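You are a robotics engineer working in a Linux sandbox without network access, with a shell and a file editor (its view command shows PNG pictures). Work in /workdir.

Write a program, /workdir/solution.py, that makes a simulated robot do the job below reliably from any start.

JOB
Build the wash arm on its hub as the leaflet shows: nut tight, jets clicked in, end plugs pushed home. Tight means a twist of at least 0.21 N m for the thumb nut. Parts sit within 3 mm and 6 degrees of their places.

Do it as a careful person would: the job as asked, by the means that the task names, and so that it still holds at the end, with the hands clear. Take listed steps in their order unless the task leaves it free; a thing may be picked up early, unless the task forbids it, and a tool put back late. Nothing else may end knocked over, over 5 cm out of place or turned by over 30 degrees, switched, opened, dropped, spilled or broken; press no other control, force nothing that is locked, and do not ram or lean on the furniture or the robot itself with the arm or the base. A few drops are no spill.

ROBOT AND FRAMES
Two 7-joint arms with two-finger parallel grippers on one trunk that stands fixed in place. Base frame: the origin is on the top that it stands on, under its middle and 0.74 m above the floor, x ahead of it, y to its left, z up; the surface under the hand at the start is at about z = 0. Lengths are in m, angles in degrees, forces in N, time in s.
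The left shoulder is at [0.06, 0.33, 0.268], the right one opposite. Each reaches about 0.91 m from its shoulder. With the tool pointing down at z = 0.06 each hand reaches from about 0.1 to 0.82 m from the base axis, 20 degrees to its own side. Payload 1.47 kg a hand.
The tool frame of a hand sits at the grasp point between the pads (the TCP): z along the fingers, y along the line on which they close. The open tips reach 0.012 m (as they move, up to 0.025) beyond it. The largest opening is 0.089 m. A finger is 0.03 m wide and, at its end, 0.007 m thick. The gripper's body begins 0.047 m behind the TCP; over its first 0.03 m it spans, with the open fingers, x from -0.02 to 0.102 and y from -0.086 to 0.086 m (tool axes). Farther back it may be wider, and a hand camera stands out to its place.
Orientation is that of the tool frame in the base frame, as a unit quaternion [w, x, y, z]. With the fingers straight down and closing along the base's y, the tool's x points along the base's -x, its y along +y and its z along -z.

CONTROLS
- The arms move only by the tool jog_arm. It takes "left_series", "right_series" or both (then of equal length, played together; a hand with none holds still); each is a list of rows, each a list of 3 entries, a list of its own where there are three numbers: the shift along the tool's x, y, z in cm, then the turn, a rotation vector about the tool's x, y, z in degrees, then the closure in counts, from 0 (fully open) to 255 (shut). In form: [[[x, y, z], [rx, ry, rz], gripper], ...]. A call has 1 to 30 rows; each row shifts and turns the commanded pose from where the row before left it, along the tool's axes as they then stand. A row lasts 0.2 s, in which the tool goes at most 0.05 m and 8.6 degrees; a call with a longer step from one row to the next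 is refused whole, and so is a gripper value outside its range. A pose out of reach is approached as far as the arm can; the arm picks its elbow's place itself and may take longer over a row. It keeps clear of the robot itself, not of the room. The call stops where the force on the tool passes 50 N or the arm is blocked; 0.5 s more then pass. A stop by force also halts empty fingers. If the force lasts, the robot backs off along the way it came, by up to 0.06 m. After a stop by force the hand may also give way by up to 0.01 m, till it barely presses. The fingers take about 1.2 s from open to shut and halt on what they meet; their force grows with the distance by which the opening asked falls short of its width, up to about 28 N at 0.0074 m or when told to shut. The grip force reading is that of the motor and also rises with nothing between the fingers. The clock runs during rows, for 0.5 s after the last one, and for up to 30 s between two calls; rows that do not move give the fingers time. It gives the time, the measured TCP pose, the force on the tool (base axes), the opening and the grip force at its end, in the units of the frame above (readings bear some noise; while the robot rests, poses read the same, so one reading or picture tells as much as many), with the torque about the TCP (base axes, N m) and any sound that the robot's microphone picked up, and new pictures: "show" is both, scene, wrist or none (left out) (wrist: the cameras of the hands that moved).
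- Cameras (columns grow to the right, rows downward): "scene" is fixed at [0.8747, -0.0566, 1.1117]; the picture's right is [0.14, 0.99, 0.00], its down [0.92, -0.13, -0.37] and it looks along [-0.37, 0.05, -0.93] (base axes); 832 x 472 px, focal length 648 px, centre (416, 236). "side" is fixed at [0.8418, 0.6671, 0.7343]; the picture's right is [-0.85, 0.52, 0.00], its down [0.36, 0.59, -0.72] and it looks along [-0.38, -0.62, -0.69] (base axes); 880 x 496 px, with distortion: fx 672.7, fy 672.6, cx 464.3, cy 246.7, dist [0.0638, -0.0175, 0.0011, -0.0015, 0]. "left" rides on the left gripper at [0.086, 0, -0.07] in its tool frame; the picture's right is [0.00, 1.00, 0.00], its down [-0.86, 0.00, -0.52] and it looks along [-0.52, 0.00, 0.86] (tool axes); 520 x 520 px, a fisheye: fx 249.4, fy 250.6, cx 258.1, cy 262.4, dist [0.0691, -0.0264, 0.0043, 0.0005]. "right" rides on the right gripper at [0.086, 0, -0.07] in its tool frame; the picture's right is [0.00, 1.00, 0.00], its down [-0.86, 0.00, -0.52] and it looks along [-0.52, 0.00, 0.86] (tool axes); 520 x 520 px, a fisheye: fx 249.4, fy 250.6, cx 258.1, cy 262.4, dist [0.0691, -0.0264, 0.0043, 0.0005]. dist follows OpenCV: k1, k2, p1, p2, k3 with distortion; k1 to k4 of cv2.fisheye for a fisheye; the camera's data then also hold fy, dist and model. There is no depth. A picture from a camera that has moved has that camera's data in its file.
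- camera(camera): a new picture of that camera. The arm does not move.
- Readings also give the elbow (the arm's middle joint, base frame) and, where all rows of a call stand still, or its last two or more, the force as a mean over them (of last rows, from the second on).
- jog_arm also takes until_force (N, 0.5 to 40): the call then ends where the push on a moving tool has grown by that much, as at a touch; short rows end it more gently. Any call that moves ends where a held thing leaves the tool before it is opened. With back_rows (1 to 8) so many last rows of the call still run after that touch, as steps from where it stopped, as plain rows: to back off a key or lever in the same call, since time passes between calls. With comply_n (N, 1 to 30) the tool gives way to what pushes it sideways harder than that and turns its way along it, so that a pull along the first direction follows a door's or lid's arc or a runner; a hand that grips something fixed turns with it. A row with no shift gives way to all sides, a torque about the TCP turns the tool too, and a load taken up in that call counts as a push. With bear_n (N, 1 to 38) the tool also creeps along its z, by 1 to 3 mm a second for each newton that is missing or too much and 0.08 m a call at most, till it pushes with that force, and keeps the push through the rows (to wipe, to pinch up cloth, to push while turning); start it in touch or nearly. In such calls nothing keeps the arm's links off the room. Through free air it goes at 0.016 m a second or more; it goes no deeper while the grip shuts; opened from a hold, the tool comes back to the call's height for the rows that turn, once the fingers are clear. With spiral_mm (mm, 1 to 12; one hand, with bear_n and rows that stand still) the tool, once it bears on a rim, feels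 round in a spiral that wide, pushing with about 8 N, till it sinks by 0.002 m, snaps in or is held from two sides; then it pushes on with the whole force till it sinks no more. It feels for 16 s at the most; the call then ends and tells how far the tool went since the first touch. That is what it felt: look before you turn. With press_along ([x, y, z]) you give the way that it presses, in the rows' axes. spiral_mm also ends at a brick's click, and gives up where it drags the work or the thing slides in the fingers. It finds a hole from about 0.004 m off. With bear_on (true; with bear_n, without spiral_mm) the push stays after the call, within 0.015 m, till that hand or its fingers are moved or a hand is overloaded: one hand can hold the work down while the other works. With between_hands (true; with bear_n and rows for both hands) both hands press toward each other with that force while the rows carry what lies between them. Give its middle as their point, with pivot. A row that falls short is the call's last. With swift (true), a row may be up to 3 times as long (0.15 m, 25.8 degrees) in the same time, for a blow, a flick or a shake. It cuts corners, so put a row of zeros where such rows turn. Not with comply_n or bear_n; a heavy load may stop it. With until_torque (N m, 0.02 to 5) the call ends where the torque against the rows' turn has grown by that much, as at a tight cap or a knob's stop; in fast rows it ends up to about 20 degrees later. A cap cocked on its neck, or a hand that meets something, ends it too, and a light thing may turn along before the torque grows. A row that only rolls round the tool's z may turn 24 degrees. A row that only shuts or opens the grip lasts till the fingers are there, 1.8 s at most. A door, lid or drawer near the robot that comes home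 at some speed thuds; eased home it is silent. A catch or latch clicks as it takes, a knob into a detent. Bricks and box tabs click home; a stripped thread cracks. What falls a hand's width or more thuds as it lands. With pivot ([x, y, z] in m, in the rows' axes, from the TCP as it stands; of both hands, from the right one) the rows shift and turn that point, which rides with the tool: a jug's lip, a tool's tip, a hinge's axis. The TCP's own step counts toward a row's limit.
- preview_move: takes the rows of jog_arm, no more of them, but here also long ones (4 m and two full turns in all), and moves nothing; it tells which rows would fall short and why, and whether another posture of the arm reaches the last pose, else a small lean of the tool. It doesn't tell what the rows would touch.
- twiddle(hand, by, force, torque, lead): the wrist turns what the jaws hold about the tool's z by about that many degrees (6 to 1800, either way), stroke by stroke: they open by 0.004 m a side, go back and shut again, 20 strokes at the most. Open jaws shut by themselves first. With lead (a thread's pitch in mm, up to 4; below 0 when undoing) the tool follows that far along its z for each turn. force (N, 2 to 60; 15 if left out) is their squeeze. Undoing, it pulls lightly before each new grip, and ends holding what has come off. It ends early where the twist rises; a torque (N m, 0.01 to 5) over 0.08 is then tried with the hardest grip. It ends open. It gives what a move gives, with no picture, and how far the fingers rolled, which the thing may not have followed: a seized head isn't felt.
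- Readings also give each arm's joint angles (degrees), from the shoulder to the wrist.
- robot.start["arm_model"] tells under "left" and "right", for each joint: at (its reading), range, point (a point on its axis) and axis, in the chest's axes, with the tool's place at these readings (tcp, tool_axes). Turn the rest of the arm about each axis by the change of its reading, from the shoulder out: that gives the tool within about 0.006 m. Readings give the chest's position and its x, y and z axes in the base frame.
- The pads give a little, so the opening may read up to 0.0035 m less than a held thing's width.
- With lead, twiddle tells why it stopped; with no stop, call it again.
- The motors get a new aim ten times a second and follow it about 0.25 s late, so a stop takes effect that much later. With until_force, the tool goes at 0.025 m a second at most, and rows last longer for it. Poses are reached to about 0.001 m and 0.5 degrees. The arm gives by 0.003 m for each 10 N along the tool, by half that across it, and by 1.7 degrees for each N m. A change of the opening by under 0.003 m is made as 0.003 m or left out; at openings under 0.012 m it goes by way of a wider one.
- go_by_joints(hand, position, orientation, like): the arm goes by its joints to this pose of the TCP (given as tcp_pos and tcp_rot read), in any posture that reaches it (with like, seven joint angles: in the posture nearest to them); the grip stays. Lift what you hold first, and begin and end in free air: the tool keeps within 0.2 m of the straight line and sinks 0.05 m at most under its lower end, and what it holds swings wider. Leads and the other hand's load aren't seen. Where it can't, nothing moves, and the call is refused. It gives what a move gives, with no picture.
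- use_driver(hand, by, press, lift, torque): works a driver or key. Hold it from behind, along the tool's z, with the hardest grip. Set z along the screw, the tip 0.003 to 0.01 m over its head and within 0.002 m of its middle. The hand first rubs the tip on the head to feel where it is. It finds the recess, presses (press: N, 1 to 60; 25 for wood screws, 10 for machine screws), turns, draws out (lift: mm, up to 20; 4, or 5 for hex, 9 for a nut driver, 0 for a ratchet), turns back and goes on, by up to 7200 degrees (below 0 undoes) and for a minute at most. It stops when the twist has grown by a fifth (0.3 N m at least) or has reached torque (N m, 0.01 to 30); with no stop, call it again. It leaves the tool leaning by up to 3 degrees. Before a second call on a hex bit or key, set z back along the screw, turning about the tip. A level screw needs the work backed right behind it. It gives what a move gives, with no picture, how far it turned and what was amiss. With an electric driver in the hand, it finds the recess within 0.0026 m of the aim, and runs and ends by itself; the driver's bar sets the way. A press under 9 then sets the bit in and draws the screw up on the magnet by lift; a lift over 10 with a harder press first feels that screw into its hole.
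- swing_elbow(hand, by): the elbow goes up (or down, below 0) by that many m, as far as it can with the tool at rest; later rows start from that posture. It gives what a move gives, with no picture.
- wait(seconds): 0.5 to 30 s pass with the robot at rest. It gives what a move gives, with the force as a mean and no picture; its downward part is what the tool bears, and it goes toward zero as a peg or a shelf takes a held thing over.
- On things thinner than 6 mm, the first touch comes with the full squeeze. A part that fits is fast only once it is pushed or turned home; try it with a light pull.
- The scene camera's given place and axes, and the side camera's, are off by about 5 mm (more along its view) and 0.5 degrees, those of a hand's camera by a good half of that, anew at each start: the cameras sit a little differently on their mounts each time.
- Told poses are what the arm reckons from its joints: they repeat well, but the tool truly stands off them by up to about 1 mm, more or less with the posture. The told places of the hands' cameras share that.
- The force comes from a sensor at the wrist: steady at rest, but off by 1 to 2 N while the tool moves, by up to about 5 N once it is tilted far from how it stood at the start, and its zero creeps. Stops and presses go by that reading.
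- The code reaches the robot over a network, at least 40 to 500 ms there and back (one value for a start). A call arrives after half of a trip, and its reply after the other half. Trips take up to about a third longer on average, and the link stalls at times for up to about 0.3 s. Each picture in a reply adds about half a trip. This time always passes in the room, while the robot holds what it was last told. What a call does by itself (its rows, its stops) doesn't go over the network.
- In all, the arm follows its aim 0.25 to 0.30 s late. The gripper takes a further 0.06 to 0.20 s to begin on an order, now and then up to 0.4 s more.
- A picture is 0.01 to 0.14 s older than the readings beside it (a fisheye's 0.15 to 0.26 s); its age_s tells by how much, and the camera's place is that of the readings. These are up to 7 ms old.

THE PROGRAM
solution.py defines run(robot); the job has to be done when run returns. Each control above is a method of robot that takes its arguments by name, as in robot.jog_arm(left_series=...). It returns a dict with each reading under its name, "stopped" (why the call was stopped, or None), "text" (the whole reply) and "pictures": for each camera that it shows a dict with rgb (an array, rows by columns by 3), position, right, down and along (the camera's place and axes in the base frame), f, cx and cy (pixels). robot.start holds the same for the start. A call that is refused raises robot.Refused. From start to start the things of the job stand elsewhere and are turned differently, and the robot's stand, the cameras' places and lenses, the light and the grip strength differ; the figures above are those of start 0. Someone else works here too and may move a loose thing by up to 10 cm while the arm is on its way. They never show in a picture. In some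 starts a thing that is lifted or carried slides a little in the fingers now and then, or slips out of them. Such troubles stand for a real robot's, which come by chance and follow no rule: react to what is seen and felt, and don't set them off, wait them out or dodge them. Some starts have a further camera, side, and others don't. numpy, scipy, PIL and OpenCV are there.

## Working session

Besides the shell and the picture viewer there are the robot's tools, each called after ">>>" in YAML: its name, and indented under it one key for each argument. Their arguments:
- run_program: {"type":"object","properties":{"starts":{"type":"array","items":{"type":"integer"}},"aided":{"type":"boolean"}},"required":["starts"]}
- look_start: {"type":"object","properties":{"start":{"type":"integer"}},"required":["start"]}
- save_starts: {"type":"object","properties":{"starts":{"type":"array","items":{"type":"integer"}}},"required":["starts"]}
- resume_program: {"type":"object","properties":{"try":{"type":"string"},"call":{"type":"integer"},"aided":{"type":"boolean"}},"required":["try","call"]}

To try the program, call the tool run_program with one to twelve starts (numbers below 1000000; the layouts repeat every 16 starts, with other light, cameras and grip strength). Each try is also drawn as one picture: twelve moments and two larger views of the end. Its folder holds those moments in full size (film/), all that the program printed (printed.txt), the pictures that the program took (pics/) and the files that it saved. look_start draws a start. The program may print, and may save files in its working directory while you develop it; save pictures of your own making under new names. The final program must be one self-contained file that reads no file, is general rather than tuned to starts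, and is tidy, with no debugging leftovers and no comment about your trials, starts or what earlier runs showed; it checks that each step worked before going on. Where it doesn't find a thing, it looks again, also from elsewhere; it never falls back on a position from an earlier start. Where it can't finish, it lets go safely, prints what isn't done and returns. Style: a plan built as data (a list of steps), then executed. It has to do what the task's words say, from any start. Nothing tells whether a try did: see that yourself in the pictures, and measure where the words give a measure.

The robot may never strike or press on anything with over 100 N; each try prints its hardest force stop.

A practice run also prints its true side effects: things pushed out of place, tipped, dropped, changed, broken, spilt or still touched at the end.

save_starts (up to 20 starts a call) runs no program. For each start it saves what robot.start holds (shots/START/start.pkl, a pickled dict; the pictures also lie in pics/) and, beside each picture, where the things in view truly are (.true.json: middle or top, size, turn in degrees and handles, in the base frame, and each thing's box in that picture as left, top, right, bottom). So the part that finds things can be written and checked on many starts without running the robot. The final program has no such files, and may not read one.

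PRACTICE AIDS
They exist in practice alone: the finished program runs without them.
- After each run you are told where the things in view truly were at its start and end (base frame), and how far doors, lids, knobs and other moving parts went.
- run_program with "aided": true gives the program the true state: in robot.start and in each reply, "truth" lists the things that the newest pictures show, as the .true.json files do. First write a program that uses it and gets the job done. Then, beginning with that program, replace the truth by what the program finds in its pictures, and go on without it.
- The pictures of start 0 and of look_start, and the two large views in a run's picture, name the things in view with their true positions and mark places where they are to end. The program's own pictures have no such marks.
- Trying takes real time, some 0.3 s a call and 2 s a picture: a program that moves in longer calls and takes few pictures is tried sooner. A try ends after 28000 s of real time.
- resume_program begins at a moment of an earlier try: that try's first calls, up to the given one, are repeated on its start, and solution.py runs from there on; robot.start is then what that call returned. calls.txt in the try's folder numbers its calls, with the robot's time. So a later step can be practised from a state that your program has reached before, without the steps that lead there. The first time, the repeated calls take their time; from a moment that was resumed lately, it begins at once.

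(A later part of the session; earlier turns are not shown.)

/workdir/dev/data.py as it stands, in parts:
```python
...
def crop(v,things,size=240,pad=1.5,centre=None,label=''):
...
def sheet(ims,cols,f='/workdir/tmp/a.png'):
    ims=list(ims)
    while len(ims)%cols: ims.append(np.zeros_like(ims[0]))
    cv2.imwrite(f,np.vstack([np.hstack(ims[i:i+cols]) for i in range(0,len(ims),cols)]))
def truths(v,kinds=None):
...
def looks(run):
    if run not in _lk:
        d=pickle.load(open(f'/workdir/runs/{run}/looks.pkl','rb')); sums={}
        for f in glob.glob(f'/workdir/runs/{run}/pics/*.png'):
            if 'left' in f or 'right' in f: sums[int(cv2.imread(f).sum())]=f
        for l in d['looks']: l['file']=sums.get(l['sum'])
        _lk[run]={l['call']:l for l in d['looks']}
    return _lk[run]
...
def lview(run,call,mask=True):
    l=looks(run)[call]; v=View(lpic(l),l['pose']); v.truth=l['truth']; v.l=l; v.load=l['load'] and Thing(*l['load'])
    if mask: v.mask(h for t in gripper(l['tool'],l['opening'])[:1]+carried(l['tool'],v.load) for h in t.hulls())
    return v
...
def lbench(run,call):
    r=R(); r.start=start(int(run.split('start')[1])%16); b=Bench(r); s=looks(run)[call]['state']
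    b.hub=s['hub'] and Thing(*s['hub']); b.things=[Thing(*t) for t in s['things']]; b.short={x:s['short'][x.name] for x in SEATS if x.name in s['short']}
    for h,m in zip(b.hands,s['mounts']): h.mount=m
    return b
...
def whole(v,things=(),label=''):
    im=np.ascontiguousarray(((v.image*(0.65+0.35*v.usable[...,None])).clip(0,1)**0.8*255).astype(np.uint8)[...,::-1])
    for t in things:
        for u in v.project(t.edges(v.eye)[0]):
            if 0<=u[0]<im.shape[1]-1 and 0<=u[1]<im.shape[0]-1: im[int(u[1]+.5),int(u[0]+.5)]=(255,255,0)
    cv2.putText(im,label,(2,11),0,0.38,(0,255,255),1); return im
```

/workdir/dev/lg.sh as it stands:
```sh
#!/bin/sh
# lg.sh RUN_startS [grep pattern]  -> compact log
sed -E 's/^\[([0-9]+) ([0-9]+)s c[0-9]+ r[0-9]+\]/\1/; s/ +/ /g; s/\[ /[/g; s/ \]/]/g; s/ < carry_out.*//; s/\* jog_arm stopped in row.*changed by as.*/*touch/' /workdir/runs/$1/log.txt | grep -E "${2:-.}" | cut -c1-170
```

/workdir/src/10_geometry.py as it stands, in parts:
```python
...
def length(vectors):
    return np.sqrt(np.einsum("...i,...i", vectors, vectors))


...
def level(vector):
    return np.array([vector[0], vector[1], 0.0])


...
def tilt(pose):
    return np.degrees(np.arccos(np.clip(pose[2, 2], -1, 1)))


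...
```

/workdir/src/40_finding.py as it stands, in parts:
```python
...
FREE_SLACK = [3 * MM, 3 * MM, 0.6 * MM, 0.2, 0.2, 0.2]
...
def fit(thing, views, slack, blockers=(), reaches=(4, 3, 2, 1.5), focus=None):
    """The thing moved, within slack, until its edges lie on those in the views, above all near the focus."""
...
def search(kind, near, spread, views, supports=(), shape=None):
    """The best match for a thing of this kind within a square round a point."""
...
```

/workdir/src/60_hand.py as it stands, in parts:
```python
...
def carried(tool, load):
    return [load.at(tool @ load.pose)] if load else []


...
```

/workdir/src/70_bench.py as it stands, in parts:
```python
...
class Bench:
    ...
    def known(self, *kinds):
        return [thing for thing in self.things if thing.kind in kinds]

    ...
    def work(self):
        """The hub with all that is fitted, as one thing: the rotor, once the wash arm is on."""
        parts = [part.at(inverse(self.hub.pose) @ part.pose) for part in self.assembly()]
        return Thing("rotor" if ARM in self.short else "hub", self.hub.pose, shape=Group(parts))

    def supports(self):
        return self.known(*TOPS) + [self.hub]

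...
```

```bash
cd /workdir; export OMP_NUM_THREADS=1 OPENBLAS_NUM_THREADS=1; cat > tmp/v.py <<'E'
exec(open('/workdir/dev/data.py').read())
run='018_start0'; ims=[]
for c in (429,435,436,441,444,527):
    v=lview(run,c); b=lbench(run,c); ims.append(whole(v,[b.work()]+carried(v.l['tool'],v.load),str(c)))
sheet(ims,3)
E
python3 tmp/v.py; dev/lg.sh 018_start0 | awk '/^493/{p=1} /^509/{p=0} p'; dev/lg.sh 018_start0 | awk '/^543/{p=1} p' | grep -vE "^[0-9]+ (push|load|try|feel|\*touch)" | head -60
```

```text
493 *touch
493 feel 2.5 short 2.4 F[-0.2 0.2 0.3]
494 push [492.3 112.3 59.8] F[0.7 5.9 0.2] [366.3 -269.9 70.7] F[-2.5 -6.4 1.9]
495 push [492. 110.5 59.7] F[2.1 6.9 -0.2] [365.6 -269.5 70.8] F[-3.6 -13.1 2.2]
496 push [492.2 110.4 59.8] F[3.4 12.5 0.] [365.2 -269.3 70.8] F[-5.3 -17.8 1.7]
497 push [492.3 110.2 59.] F[4. 17.3 -0.3] [365. -269.1 71.2] F[-7.2 -19.9 1.6]
498 push [492. 108.9 58.8] F[6.2 18.5 -1.6] [364.9 -268.9 70.3] F[-7.7 -28.3 0.9]
499 push [491. 106.6 57.2] F[6.3 19.8 -3.3] [364.8 -269.2 69.5] F[-8.5 -27.8 -0.8]
500 push [490.7 104.1 56.9] F[7.6 20.5 -3.6] [364.6 -269. 68.5] F[-9. -31.4 -1.6]
501 push [488.7 100.1 54.7] F[5.4 19.6 -3.9] [364.8 -268.4 67.6] F[-10.2 -29.5 -0.6]
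502 push [488.6 99.4 54.7] F[5.4 23.3 -2.3] [364.7 -268.4 67.4] F[-11.4 -32.1 0.9]
503 push [488.2 97.3 53.4] F[7.7 25.6 -3.6] [364.6 -268.3 67.6] F[-10.7 -34.6 -0.3]
504 push [484.8 91.7 52.2] F[3.9 15.1 -2.8] [366.4 -266.8 67.7] F[-8.6 -24.4 -2.2]
505 push [483. 87.6 51.4] F[4.5 20.9 -2.3] [367.5 -264. 67.5] F[-9.4 -26.9 1.8]
506 push [483.3 87.4 51.] F[5.7 26. -1.9] [367.3 -263.9 67.7] F[-10.7 -28.9 1.3]
507 push [477.5 75.7 49.8] F[2.5 9.7 -3.8] [369.9 -258.2 69.6] F[-5.4 -15.4 -0.8]
508 push [475.9 71.4 50.4] F[-1.3 -7.1 -1.6] [369.3 -258.1 70.2] F[0.1 0.3 0.2]
508 SETBACK the push met no firm stop < press < fit_part
508 > let_go
510 > lay_down
510 route left [572.8 62.5 35.4] z[0. -0. -1.] cam0 w29 o43 cost0.2 q[34 22 0 102 0 56 34]
513 * go_by_joints None heard: thud
515 *touch
515 feel 3 short 29.9 F[-1.4 -1.5 -7.8]
518 part plug [511.4 112.5 10.5] t82 h-90.0 s0.88 ERR[-0.6 0.5 0.5] (t172 y-90.0)
518 STEP fit the first end plug
518 route left [399.3 287.4 44.3] z[0. 0. -1.] cam91 w29 o43 cost2.1 q[10 -6 4 139 1 47 103]
520 part plug [400.1 264.6 28.5] t90 h90.3 s1.27 ERR[0.1 -0.4 -0.5] (t0 y90.0)
521 part plug [400.1 264.5 28.5] t90 h90.3 s1.26 ERR[0.1 -0.5 -0.5] (t0 y90.0)
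523 feel 4 short 0.2 F[-0.6 0.5 0.1]
525 took w29.9 (plan 28.5) load [-23.1 0. 15.7] ax[100. -0.2 -0.3]
525 route left [487.1 85.2 70.6] z[0. -0. -1.] cam71 w29 o43 cost1.3 q[33 2 0 130 0 48 104]
527 SETBACK the hub is not where it was < sight_hub < refresh < approach < fit_part
527 > let_go
528 > lay_down
528 route left [390.7 74.3 27.2] z[0. -0. -1.] cam0 w29 o43 cost0.3 q[43 -3 4 136 0 47 47]
531 *touch
531 feel 3 short 13.8 F[-1.2 1. 1.1]
534 part plug [366.2 75. 10.2] t83 h-1.6 s0.87 ERR[-0.8 -0. 0.2] (t8 y-2.0)
534 STEP fit the first end plug
536 route right [400.6 204.2 110.] z[0. -0. -1.] cam45 w75 o89 cost0.4 q[63 27 0 87 0 66 18]
540 route left [520.6 247.5 110.] z[-0. -0. -1.] cam-45 w75 o89 cost0.4 q[5 1 -4 123 0 57 -44]
543 SETBACK it found no way there; nothing moved < call < go_by_joints < go < start_on < views_of < survey
543 > let_go
543 STEP fit the first end plug
549 mount [0.9 0.9 0.1] 0.96
556 mount [-0.9 1.8 -2.1] 0.99
557 route right [399. 207.1 110.] z[0. -0. -1.] cam45 w75 o89 cost0.4 q[63 27 0 87 0 66 19]
560 route left [519. 249.4 110.] z[-0. -0. -1.] cam-45 w75 o89 cost0.4 q[5 0 -4 123 0 57 -44]
564 hub [418.8 -15.2 0.] t0 h71.3 s0.61 ERR[-0.2 -0.2] (t0 y78.0)
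564 leaflet [174.9 -33.8 136.] t60 h-4.2 s0.56
564 tray [283.9 496.4 0.] t0 h-0.2 s1.12 ERR[-1.1 -3.6 -5.] (t0 y90.0)
564 board [479.7 229.6 0.] t0 h0.1 s1.52 ERR[-0.3 -0.4] (t0 y90.0)
564 rest [465.1 -351.4 -0.] t0 h10.4 s2.27
564 > seek
564 route left [367.6 104.8 130.] z[-0. 0. -1.] cam-90 w75 o89 cost0.2 q[32 -12 -6 133 -1 59 -63]
567 route left [321.2 66.1 130.] z[-0. 0. -1.] cam-135 w75 o89 cost0.4 q[43 -7 -4 128 -1 59 -96]
570 route left [471.2 66.1 130.] z[-0. 0. -1.] cam-135 w75 o89 cost0.3 q[28 -2 -3 122 0 60 -110]
573 route right [300. 194.8 130.] z[0. -0. -1.] cam90 w75 o89 cost0.4 q[67 9 1 109 0 62 -22]
575 SETBACK it found no way there; nothing moved < call < go_by_joints < go < start_on < views_of < seek < fetch < fit_part
575 > let_go
575 STEP fit the first end plug
575 > seek
575 route right [367.6 44.8 130.] z[0. -0. -1.] cam90 w75 o89 cost0.4 q[51 -9 1 130 0 59 -39]
578 route right [278.8 23.6 130.] z[0. -0. -1.] cam45 w75 o89 cost0.3 q[56 -21 -3 141 -1 60 8]
581 route right [420. 44.8 130.] z[0. -0. -1.] cam0 w75 o89 cost0.2 q[47 -3 -1 123 0 60 46]
584 route right [336.3 75. 70.] z[0. -0. -1.] cam0 w75 o89 cost0.1 q[62 12 2 115 0 53 64]
588 SETBACK the plug is not where it was < sight_part < fetch < fit_part
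588 > let_go
588 STEP fit the first end plug
588 route right [481.6 112.6 70.] z[0. -0. -1.] cam0 w75 o89 cost0.2 q[48 18 -2 107 1 55 46]
592 SETBACK the plug is not where it was < sight_part < fetch < fit_part
592 > let_go
592 STEP fit the first end plug
594 route right [400.6 204.1 110.] z[0. -0. -1.] cam45 w75 o89 cost0.4 q[63 27 0 87 0 66 18]
597 route left [520.6 247.4 110.] z[-0. -0. -1.] cam-45 w75 o89 cost0.4 q[5 1 -4 123 0 57 -44]
601 hub [422.7 -18.6 -0.] t0 h71.3 s0.68 ERR[3.7 -3.6] (t0 y78.0)
601 leaflet [167.4 -32.9 136.] t60 h1.0 s1.28
601 tray [285.7 495. -0.] t0 h0.5 s1.25 ERR[0.7 -5. -5.] (t0 y90.0)
601 board [479.5 229.5 0.] t0 h0.1 s2.45 ERR[-0.5 -0.5] (t0 y90.0)
601 rest [471.2 -356.7 -0.] t0 h10.6 s2.42
601 > seek
601 route left [481.6 112.6 130.] z[0. -0. -1.] cam0 w75 o89 cost0.3 q[26 -11 -2 131 0 59 25]
604 route left [420. 41.4 130.] z[0. -0. -1.] cam0 w75 o89 cost0.1 q[44 -1 4 121 0 60 47]
607 route left [335.8 74.9 70.] z[0. -0. -1.] cam0 w75 o89 cost0.2 q[47 -11 6 142 2 49 52]
611 SETBACK the plug is not where it was < sight_part < fetch < fit_part
611 > let_go
611 STEP fit the first end plug
611 > seek
611 route left [335.8 74.9 130.] z[0. -0. -1.] cam0 w75 o89 cost0.2 q[47 -16 6 137 2 59 52]
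614 route left [270. 41.4 130.] z[0. -0. -1.] cam0 w75 o89 cost0.3 q[58 -17 7 138 2 60 63]
617 route left [420. 41.4 130.] z[0. -0. -1.] cam0 w75 o89 cost0.1 q[39 -14 -1 134 0 59 38]
620 route right [300. 191.4 130.] z[0. -0. -1.] cam90 w75 o89 cost0.4 q[67 8 1 110 0 62 -22]
624 route right [428.8 200.2 130.] z[0. -0. -1.] cam45 w75 o89 cost0.2 q[52 24 -1 88 1 68 6]
627 route left [300. -108.6 130.] z[-0. 0. -1.] cam-90 w75 o89 cost0.4 q[57 4 -3 115 0 61 -37]
631 route left [420. -138.6 130.] z[0. -0. -1.] cam0 w75 o89 cost0.4 q[55 11 -1 107 0 62 53]
634 route left [570. 41.4 130.] z[0. -0. -1.] cam0 w75 o89 cost0.1 q[36 20 1 94 0 66 37]
637 route right [532.4 91. 70.] z[0. 0. -1.] cam135 w75 o89 cost0.6 q[37 27 -1 94 0 59 -99]
642 SETBACK the plug is not where it was < sight_part < fetch < fit_part
642 > let_go
643 END
543 SETBACK it found no way there; nothing moved < call < go_by_joints < go < start_on < views_of < survey
543 > let_go
543 STEP fit the first end plug
549 mount [0.9 0.9 0.1] 0.96
556 mount [-0.9 1.8 -2.1] 0.99
557 route right [399. 207.1 110.] z[0. -0. -1.] cam45 w75 o89 cost0.4 q[63 27 0 87 0 66 19]
560 route left [519. 249.4 110.] z[-0. -0. -1.] cam-45 w75 o89 cost0.4 q[5 0 -4 123 0 57 -44]
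564 hub [418.8 -15.2 0.] t0 h71.3 s0.61 ERR[-0.2 -0.2] (t0 y78.0)
564 leaflet [174.9 -33.8 136.] t60 h-4.2 s0.56
564 tray [283.9 496.4 0.] t0 h-0.2 s1.12 ERR[-1.1 -3.6 -5.] (t0 y90.0)
564 board [479.7 229.6 0.] t0 h0.1 s1.52 ERR[-0.3 -0.4] (t0 y90.0)
564 rest [465.1 -351.4 -0.] t0 h10.4 s2.27
564 > seek
564 route left [367.6 104.8 130.] z[-0. 0. -1.] cam-90 w75 o89 cost0.2 q[32 -12 -6 133 -1 59 -63]
567 route left [321.2 66.1 130.] z[-0. 0. -1.] cam-135 w75 o89 cost0.4 q[43 -7 -4 128 -1 59 -96]
570 route left [471.2 66.1 130.] z[-0. 0. -1.] cam-135 w75 o89 cost0.3 q[28 -2 -3 122 0 60 -110]
573 route right [300. 194.8 130.] z[0. -0. -1.] cam90 w75 o89 cost0.4 q[67 9 1 109 0 62 -22]
575 SETBACK it found no way there; nothing moved < call < go_by_joints < go < start_on < views_of < seek < fetch < fit_part
575 > let_go
575 STEP fit the first end plug
575 > seek
575 route right [367.6 44.8 130.] z[0. -0. -1.] cam90 w75 o89 cost0.4 q[51 -9 1 130 0 59 -39]
578 route right [278.8 23.6 130.] z[0. -0. -1.] cam45 w75 o89 cost0.3 q[56 -21 -3 141 -1 60 8]
581 route right [420. 44.8 130.] z[0. -0. -1.] cam0 w75 o89 cost0.2 q[47 -3 -1 123 0 60 46]
584 route right [336.3 75. 70.] z[0. -0. -1.] cam0 w75 o89 cost0.1 q[62 12 2 115 0 53 64]
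588 SETBACK the plug is not where it was < sight_part < fetch < fit_part
588 > let_go
588 STEP fit the first end plug
588 route right [481.6 112.6 70.] z[0. -0. -1.] cam0 w75 o89 cost0.2 q[48 18 -2 107 1 55 46]
592 SETBACK the plug is not where it was < sight_part < fetch < fit_part
592 > let_go
592 STEP fit the first end plug
594 route right [400.6 204.1 110.] z[0. -0. -1.] cam45 w75 o89 cost0.4 q[63 27 0 87 0 66 18]
597 route left [520.6 247.4 110.] z[-0. -0. -1.] cam-45 w75 o89 cost0.4 q[5 1 -4 123 0 57 -44]
601 hub [422.7 -18.6 -0.] t0 h71.3 s0.68 ERR[3.7 -3.6] (t0 y78.0)
601 leaflet [167.4 -32.9 136.] t60 h1.0 s1.28
601 tray [285.7 495. -0.] t0 h0.5 s1.25 ERR[0.7 -5. -5.] (t0 y90.0)
601 board [479.5 229.5 0.] t0 h0.1 s2.45 ERR[-0.5 -0.5] (t0 y90.0)
601 rest [471.2 -356.7 -0.] t0 h10.6 s2.42
601 > seek
601 route left [481.6 112.6 130.] z[0. -0. -1.] cam0 w75 o89 cost0.3 q[26 -11 -2 131 0 59 25]
604 route left [420. 41.4 130.] z[0. -0. -1.] cam0 w75 o89 cost0.1 q[44 -1 4 121 0 60 47]
607 route left [335.8 74.9 70.] z[0. -0. -1.] cam0 w75 o89 cost0.2 q[47 -11 6 142 2 49 52]
611 SETBACK the plug is not where it was < sight_part < fetch < fit_part
611 > let_go
611 STEP fit the first end plug
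611 > seek
611 route left [335.8 74.9 130.] z[0. -0. -1.] cam0 w75 o89 cost0.2 q[47 -16 6 137 2 59 52]
614 route left [270. 41.4 130.] z[0. -0. -1.] cam0 w75 o89 cost0.3 q[58 -17 7 138 2 60 63]
617 route left [420. 41.4 130.] z[0. -0. -1.] cam0 w75 o89 cost0.1 q[39 -14 -1 134 0 59 38]
620 route right [300. 191.4 130.] z[0. -0. -1.] cam90 w75 o89 cost0.4 q[67 8 1 110 0 62 -22]
624 route right [428.8 200.2 130.] z[0. -0. -1.] cam45 w75 o89 cost0.2 q[52 24 -1 88 1 68 6]
627 route left [300. -108.6 130.] z[-0. 0. -1.] cam-90 w75 o89 cost0.4 q[57 4 -3 115 0 61 -37]
631 route left [420. -138.6 130.] z[0. -0. -1.] cam0 w75 o89 cost0.4 q[55 11 -1 107 0 62 53]
634 route left [570. 41.4 130.] z[0. -0. -1.] cam0 w75 o89 cost0.1 q[36 20 1 94 0 66 37]
637 route right [532.4 91. 70.] z[0. 0. -1.] cam135 w75 o89 cost0.6 q[37 27 -1 94 0 59 -99]
642 SETBACK the plug is not where it was < sight_part < fetch < fit_part
642 > let_go
643 END
```

View /workdir/tmp/a.png

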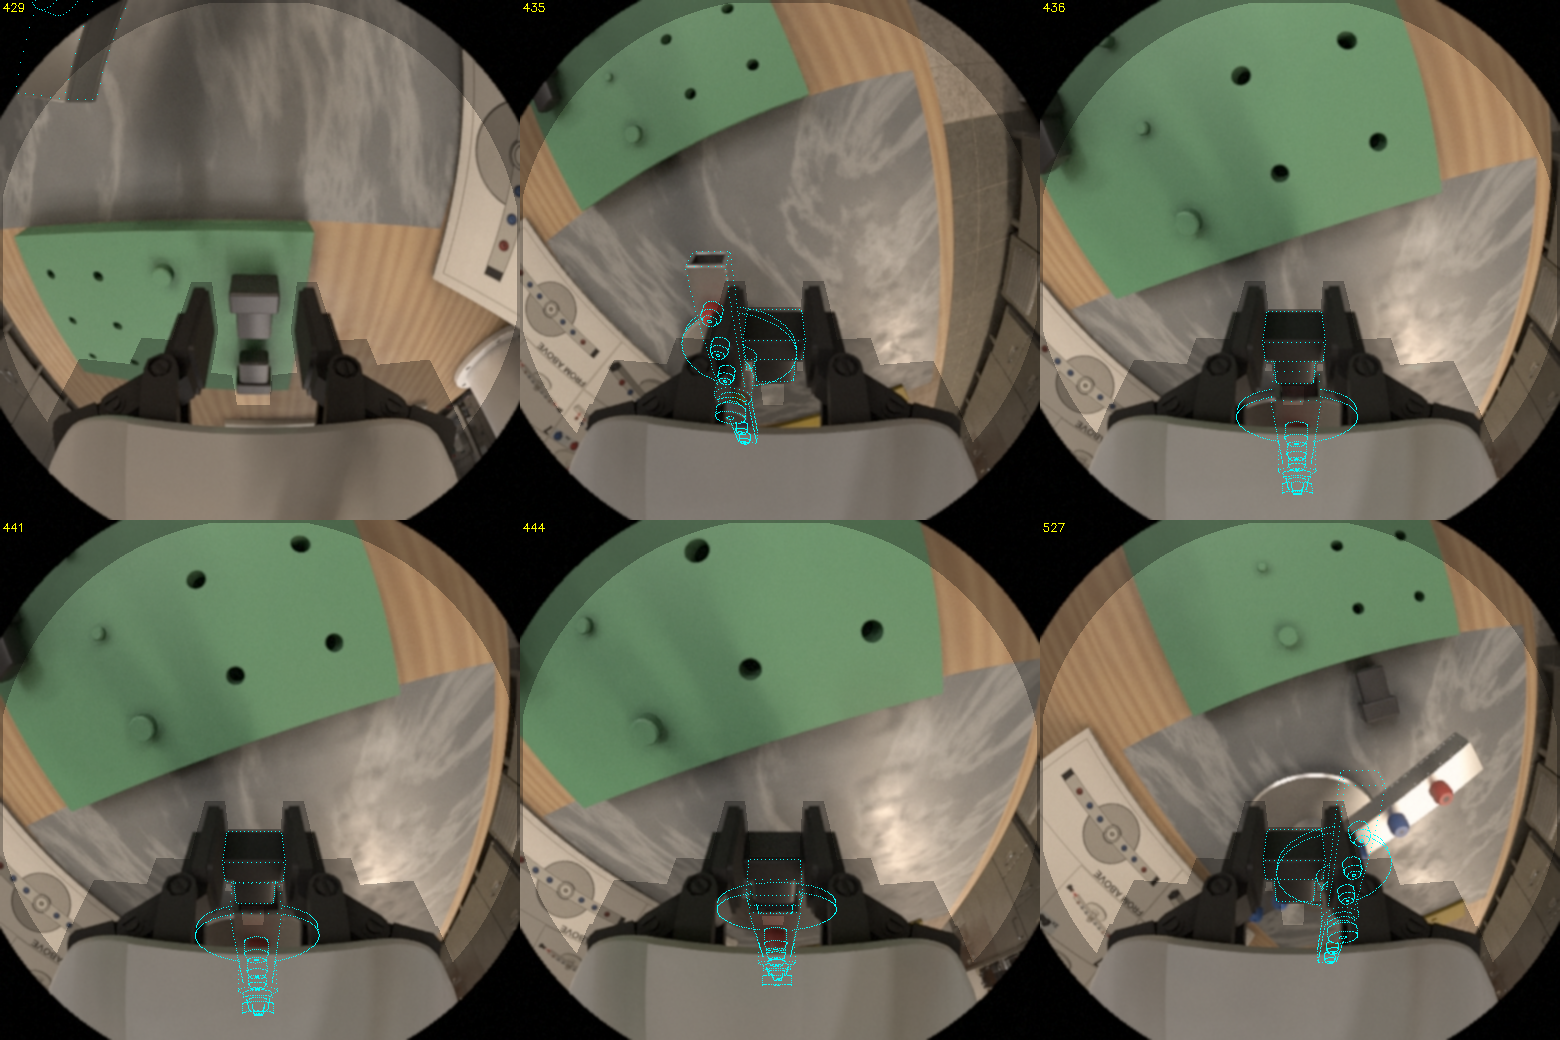

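```bash
cd /workdir; export OMP_NUM_THREADS=1 OPENBLAS_NUM_THREADS=1; cat > tmp/v.py <<'E'
exec(open('/workdir/dev/data.py').read())
run='018_start0'; ims=[]
for cs in ((587,588),(591,592),(610,611),(641,642)):
    V=[lview(run,c) for c in range(cs[0]-2,cs[1]+1) if c in looks(run)][-2:]; b=lbench(run,V[0].l['call'])
    T=truths(V[-1],['plug']); 
    p=min(b.known('plug'),key=lambda p:length(level(p.place-V[-1].eye)))
    t=min(T,key=lambda t:length(t.place-p.place))
    f=search('plug',p.place,.012,V,b.supports()); print(cs,p.place,p.score,t.place,f.place,f.score,tilt(f.pose),[round(search('plug',p.place,.012,[v],b.supports()).score,2) for v in V], fit(f,V,FREE_SLACK).score)
    ims+=[crop(v,[f],300,label=str(v.l['call'])) for v in V]
sheet(ims,4)
E
python3 tmp/v.py; for s in 3 12; do echo == $s; dev/lg.sh 018_start$s | grep -vE "^[0-9]+ (push|load|try|\*touch)" | awk '/STEP fit the brass spacer/{p=1} p' | head -40; done
```

```text
(587, 588) [0.37 0.07 0.01] 0.8170334857247863 [0.37 0.07 0.01] [0.37 0.08 0.01] 0.6880480455002781 82.86052212046243 [np.float64(0.73), np.float64(0.73)] 0.5283507205233399
(591, 592) [0.51 0.11 0.01] 0.8042447439667818 [0.51 0.11 0.01] [0.51 0.11 0.01] 0.7162681929351921 82.88835331681081 [np.float64(0.63), np.float64(0.8)] 0.5810654790258777
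(610, 611) [0.37 0.07 0.01] 0.8099530738445155 [0.37 0.07 0.01] [0.37 0.08 0.01] 0.6980669153219764 83.19095832556168 [np.float64(0.76), np.float64(0.72)] 0.5133095372207416
(641, 642) [0.51 0.11 0.01] 0.8490698086812035 [0.51 0.11 0.01] [0.51 0.11 0.01] 0.6286822304778235 90.00000027416789 [np.float64(0.65), np.float64(0.72)] 0.4672823266395834
== 3
81 STEP fit the brass spacer
81 route right [469.4 -281.3 70.] z[-0. 0. -1.] cam-90 w75 o89 cost0.3 q[10 6 2 124 0 51 102]
86 part spacer [466.7 -313.5 14.8] t63 h-91.7 s1.68 ERR[-0.3 0.5 0.8] (t65 y-50.0)
86 > regrip
86 SETBACK no hand can get there < planned < approach < take < regrip < fetch < fit_part
86 > let_go
86 STEP fit the brass spacer
86 route right [466.7 -283.5 70.] z[-0. 0. -1.] cam-90 w75 o89 cost0.2 q[10 5 2 125 0 50 102]
90 part spacer [466.6 -313.4 15.1] t66 h-89.9 s1.65 ERR[-0.4 0.6 1.1] (t65 y-50.0)
90 > regrip
90 SETBACK no hand can get there < planned < approach < take < regrip < fetch < fit_part
90 > let_go
90 STEP fit the brass spacer
90 route right [466.6 -283.4 70.] z[-0. 0. -1.] cam-90 w75 o89 cost0.2 q[10 5 2 125 0 50 102]
94 part spacer [466.8 -313.5 14.9] t65 h-91.6 s1.61 ERR[-0.2 0.5 0.9] (t65 y-50.0)
94 > regrip
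94 SETBACK no hand can get there < planned < approach < take < regrip < fetch < fit_part
94 > let_go
94 STEP fit the brass spacer
102 mount [-5.1 -0.2 1.1] 0.95
103 route left [376.4 -193. 110.] z[-0. 0. -1.] cam-90 w75 o89 cost0.4 q[60 16 1 103 0 61 -29]
106 route left [496.3 -194.3 110.] z[-0. 0. -1.] cam-90 w75 o89 cost0.4 q[51 29 0 83 0 67 -39]
109 hub [440.9 -502.9 0.] t0 h79.8 s0.63 ERR[-1.1 -0.9] (t0 y78.0)
109 leaflet [128.3 -664.9 136.] t60 h-12.8 s1.20
109 tray [244.1 43.4 -0.] t0 h0.0 s1.20 ERR[9.1 -6.6 -5.] (t0 y90.0)
109 board [428.2 -221.8 0.] t0 h-0.7 s2.18 ERR[0.2 -0.8] (t0 y89.0)
109 rest [463.6 -815.5 -0.] t0 h1.0 s2.29
109 red jet [557.1 -295.7 11.3] t176 h-24.7 s1.89 ERR[1.1 -0.7 0.3] (t180 y-77.0)
109 red jet [527.6 -319.8 8.1] t90 h-76.1 s1.83 ERR[0.6 -0.8 0.1] (t90 y-76.0)
109 blue jet [463.2 -221.7 21.2] t0 h156.4 s2.25 ERR[0.2 -0.7 0.2] (t0 y89.0)
109 blue jet [513.4 -222.2 21.2] t0 h-176.9 s2.20 ERR[0.4 -0.2 0.2] (t0 y89.0)
109 blue jet [514.1 -172.2 21.1] t0 h170.8 s2.20 ERR[1.1 -0.2 0.1] (t0 y89.0)
109 blue jet [559.7 -150.4 8.] t90 h65.6 s1.88 ERR[0.7 -0.4 -0.] (t90 y66.0)
109 spacer [466.7 -314.4 14.8] t61 h-95.5 s1.40 ERR[-0.3 -0.4 0.8] (t65 y-50.0)
109 plug [347.5 -255.4 28.4] t90 h-90.8 s1.35 ERR[-0.5 -0.4 -0.6] (t0 y-91.0)
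109 plug [348.4 -185.4 28.5] t90 h88.7 s1.29 ERR[0.4 -0.4 -0.5] (t0 y89.0)
109 route right [445.5 -293.2 70.] z[-0. -0. -1.] cam-45 w75 o89 cost0.5 q[10 -7 5 138 1 49 60]
114 part spacer [466.7 -313.4 14.9] t65 h-92.3 s1.62 ERR[-0.3 0.6 0.9] (t65 y-50.0)
114 > regrip
114 SETBACK no hand can get there < planned < approach < take < regrip < fetch < fit_part
== 12
81 STEP fit the brass spacer
81 route left [379.7 346.8 70.] z[-0. -0. -1.] cam-45 w75 o89 cost0.8 q[-8 -21 -7 151 -3 50 -58]
87 part spacer [401.7 324.5 14.1] t50 h85.6 s1.97 ERR[-0.3 0.5 1.1] (t51 y12.0)
87 route left [402.8 338.4 32.3] z[-0.1 -0.8 -0.6] cam-94 w29 o43 cost2.2 q[0 18 -33 119 46 87 -150]
91 part spacer [402.1 324. 15.] t59 h76.9 s2.01 ERR[0.1 -0. 2.] (t51 y12.0)
91 SETBACK no hand can get there < planned < approach < take < fetch < fit_part
91 > let_go
91 STEP fit the brass spacer
91 route left [402.1 354. 70.] z[-0. 0. -1.] cam-90 w75 o89 cost0.6 q[-6 -7 -4 139 -1 49 -100]
96 part spacer [402.3 324.3 14.4] t50 h87.0 s1.92 ERR[0.3 0.3 1.4] (t51 y12.0)
96 route left [403. 338.2 32.6] z[-0. -0.8 -0.6] cam-93 w29 o43 cost3.0 q[0 17 -33 120 46 87 -149]
100 part spacer [403.2 324.1 15.] t59 h101.7 s2.02 ERR[1.2 0.1 2.] (t51 y12.0)
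100 SETBACK no hand can get there < planned < approach < take < fetch < fit_part
100 > let_go
100 STEP fit the brass spacer
100 route left [403.2 354.1 70.] z[-0. 0. -1.] cam-90 w75 o89 cost0.6 q[-6 -7 -4 139 -1 49 -100]
105 part spacer [402.8 324.3 14.8] t50 h88.1 s1.93 ERR[0.8 0.3 1.8] (t51 y12.0)
105 route left [403.3 338.3 32.8] z[-0. -0.8 -0.6] cam-92 w29 o43 cost4.1 q[-1 17 -33 121 47 86 -149]
109 part spacer [403.1 324. 15.] t58 h102.7 s1.97 ERR[1.1 -0. 2.] (t51 y12.0)
109 SETBACK no hand can get there < planned < approach < take < fetch < fit_part
109 > let_go
109 STEP fit the brass spacer
119 mount [3.4 1.5 -8.] 0.92
120 route right [395.7 209. 110.] z[0. -0. -1.] cam45 w75 o89 cost0.4 q[64 27 0 87 0 66 19]
123 route left [515.7 250.7 110.] z[-0. -0. -1.] cam-45 w75 o89 cost0.4 q[5 0 -4 124 0 56 -44]
128 hub [378.6 528.4 -0.] t0 h40.1 s0.61 ERR[-53.4 578.4] (t0 y-136.0)
128 leaflet [226.6 21.6 136.] t60 h8.3 s0.61
128 tray [283.4 501.8 -0.] t0 h-0.6 s1.38 ERR[-1.6 1.8 -5.] (t0 y90.0)
128 board [479.8 230.1 -0.] t0 h-0.0 s2.32 ERR[-0.2 0.1] (t0 y90.0)
128 rest [473.5 -395.5 0.] t0 h3.2 s2.41
128 red jet [607.2 179.1 8.1] t90 h-83.7 s1.80 ERR[0.2 0.1 0.1] (t90 y6.0)
128 red jet [530.1 132.2 8.] t90 h167.7 s1.68 ERR[0.1 0.2 0.] (t90 y165.0)
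128 blue jet [515.2 230.4 21.1] t0 h-105.6 s2.23 ERR[0.2 0.4 0.1] (t0 y90.0)
128 blue jet [565.2 280.2 21.1] t0 h-87.0 s2.13 ERR[0.2 0.2 0.1] (t0 y90.0)
128 blue jet [487.8 334.4 8.] t90 h-76.6 s1.78 ERR[-0.2 1.4 0.] (t90 y-77.0)
128 blue jet [589.1 326.8 7.9] t90 h36.2 s1.75 ERR[0.1 -0.2 -0.1] (t90 y36.0)
128 spacer [401. 326.1 12.7] t44 h80.5 s1.73 ERR[-1. 2.1 -0.3] (t51 y12.0)
128 plug [399.4 196. 28.3] t90 h-90.1 s1.30 ERR[-0.6 1. -0.7] (t0 y-90.0)
128 plug [399.7 265.5 28.4] t90 h90.1 s1.25 ERR[-0.3 0.5 -0.6] (t0 y90.0)
128 nut [459.8 285.6 26.3] t0 h-90.6 s1.32 ERR[-0.2 0.6 -0.7] (t0 y90.0)
```

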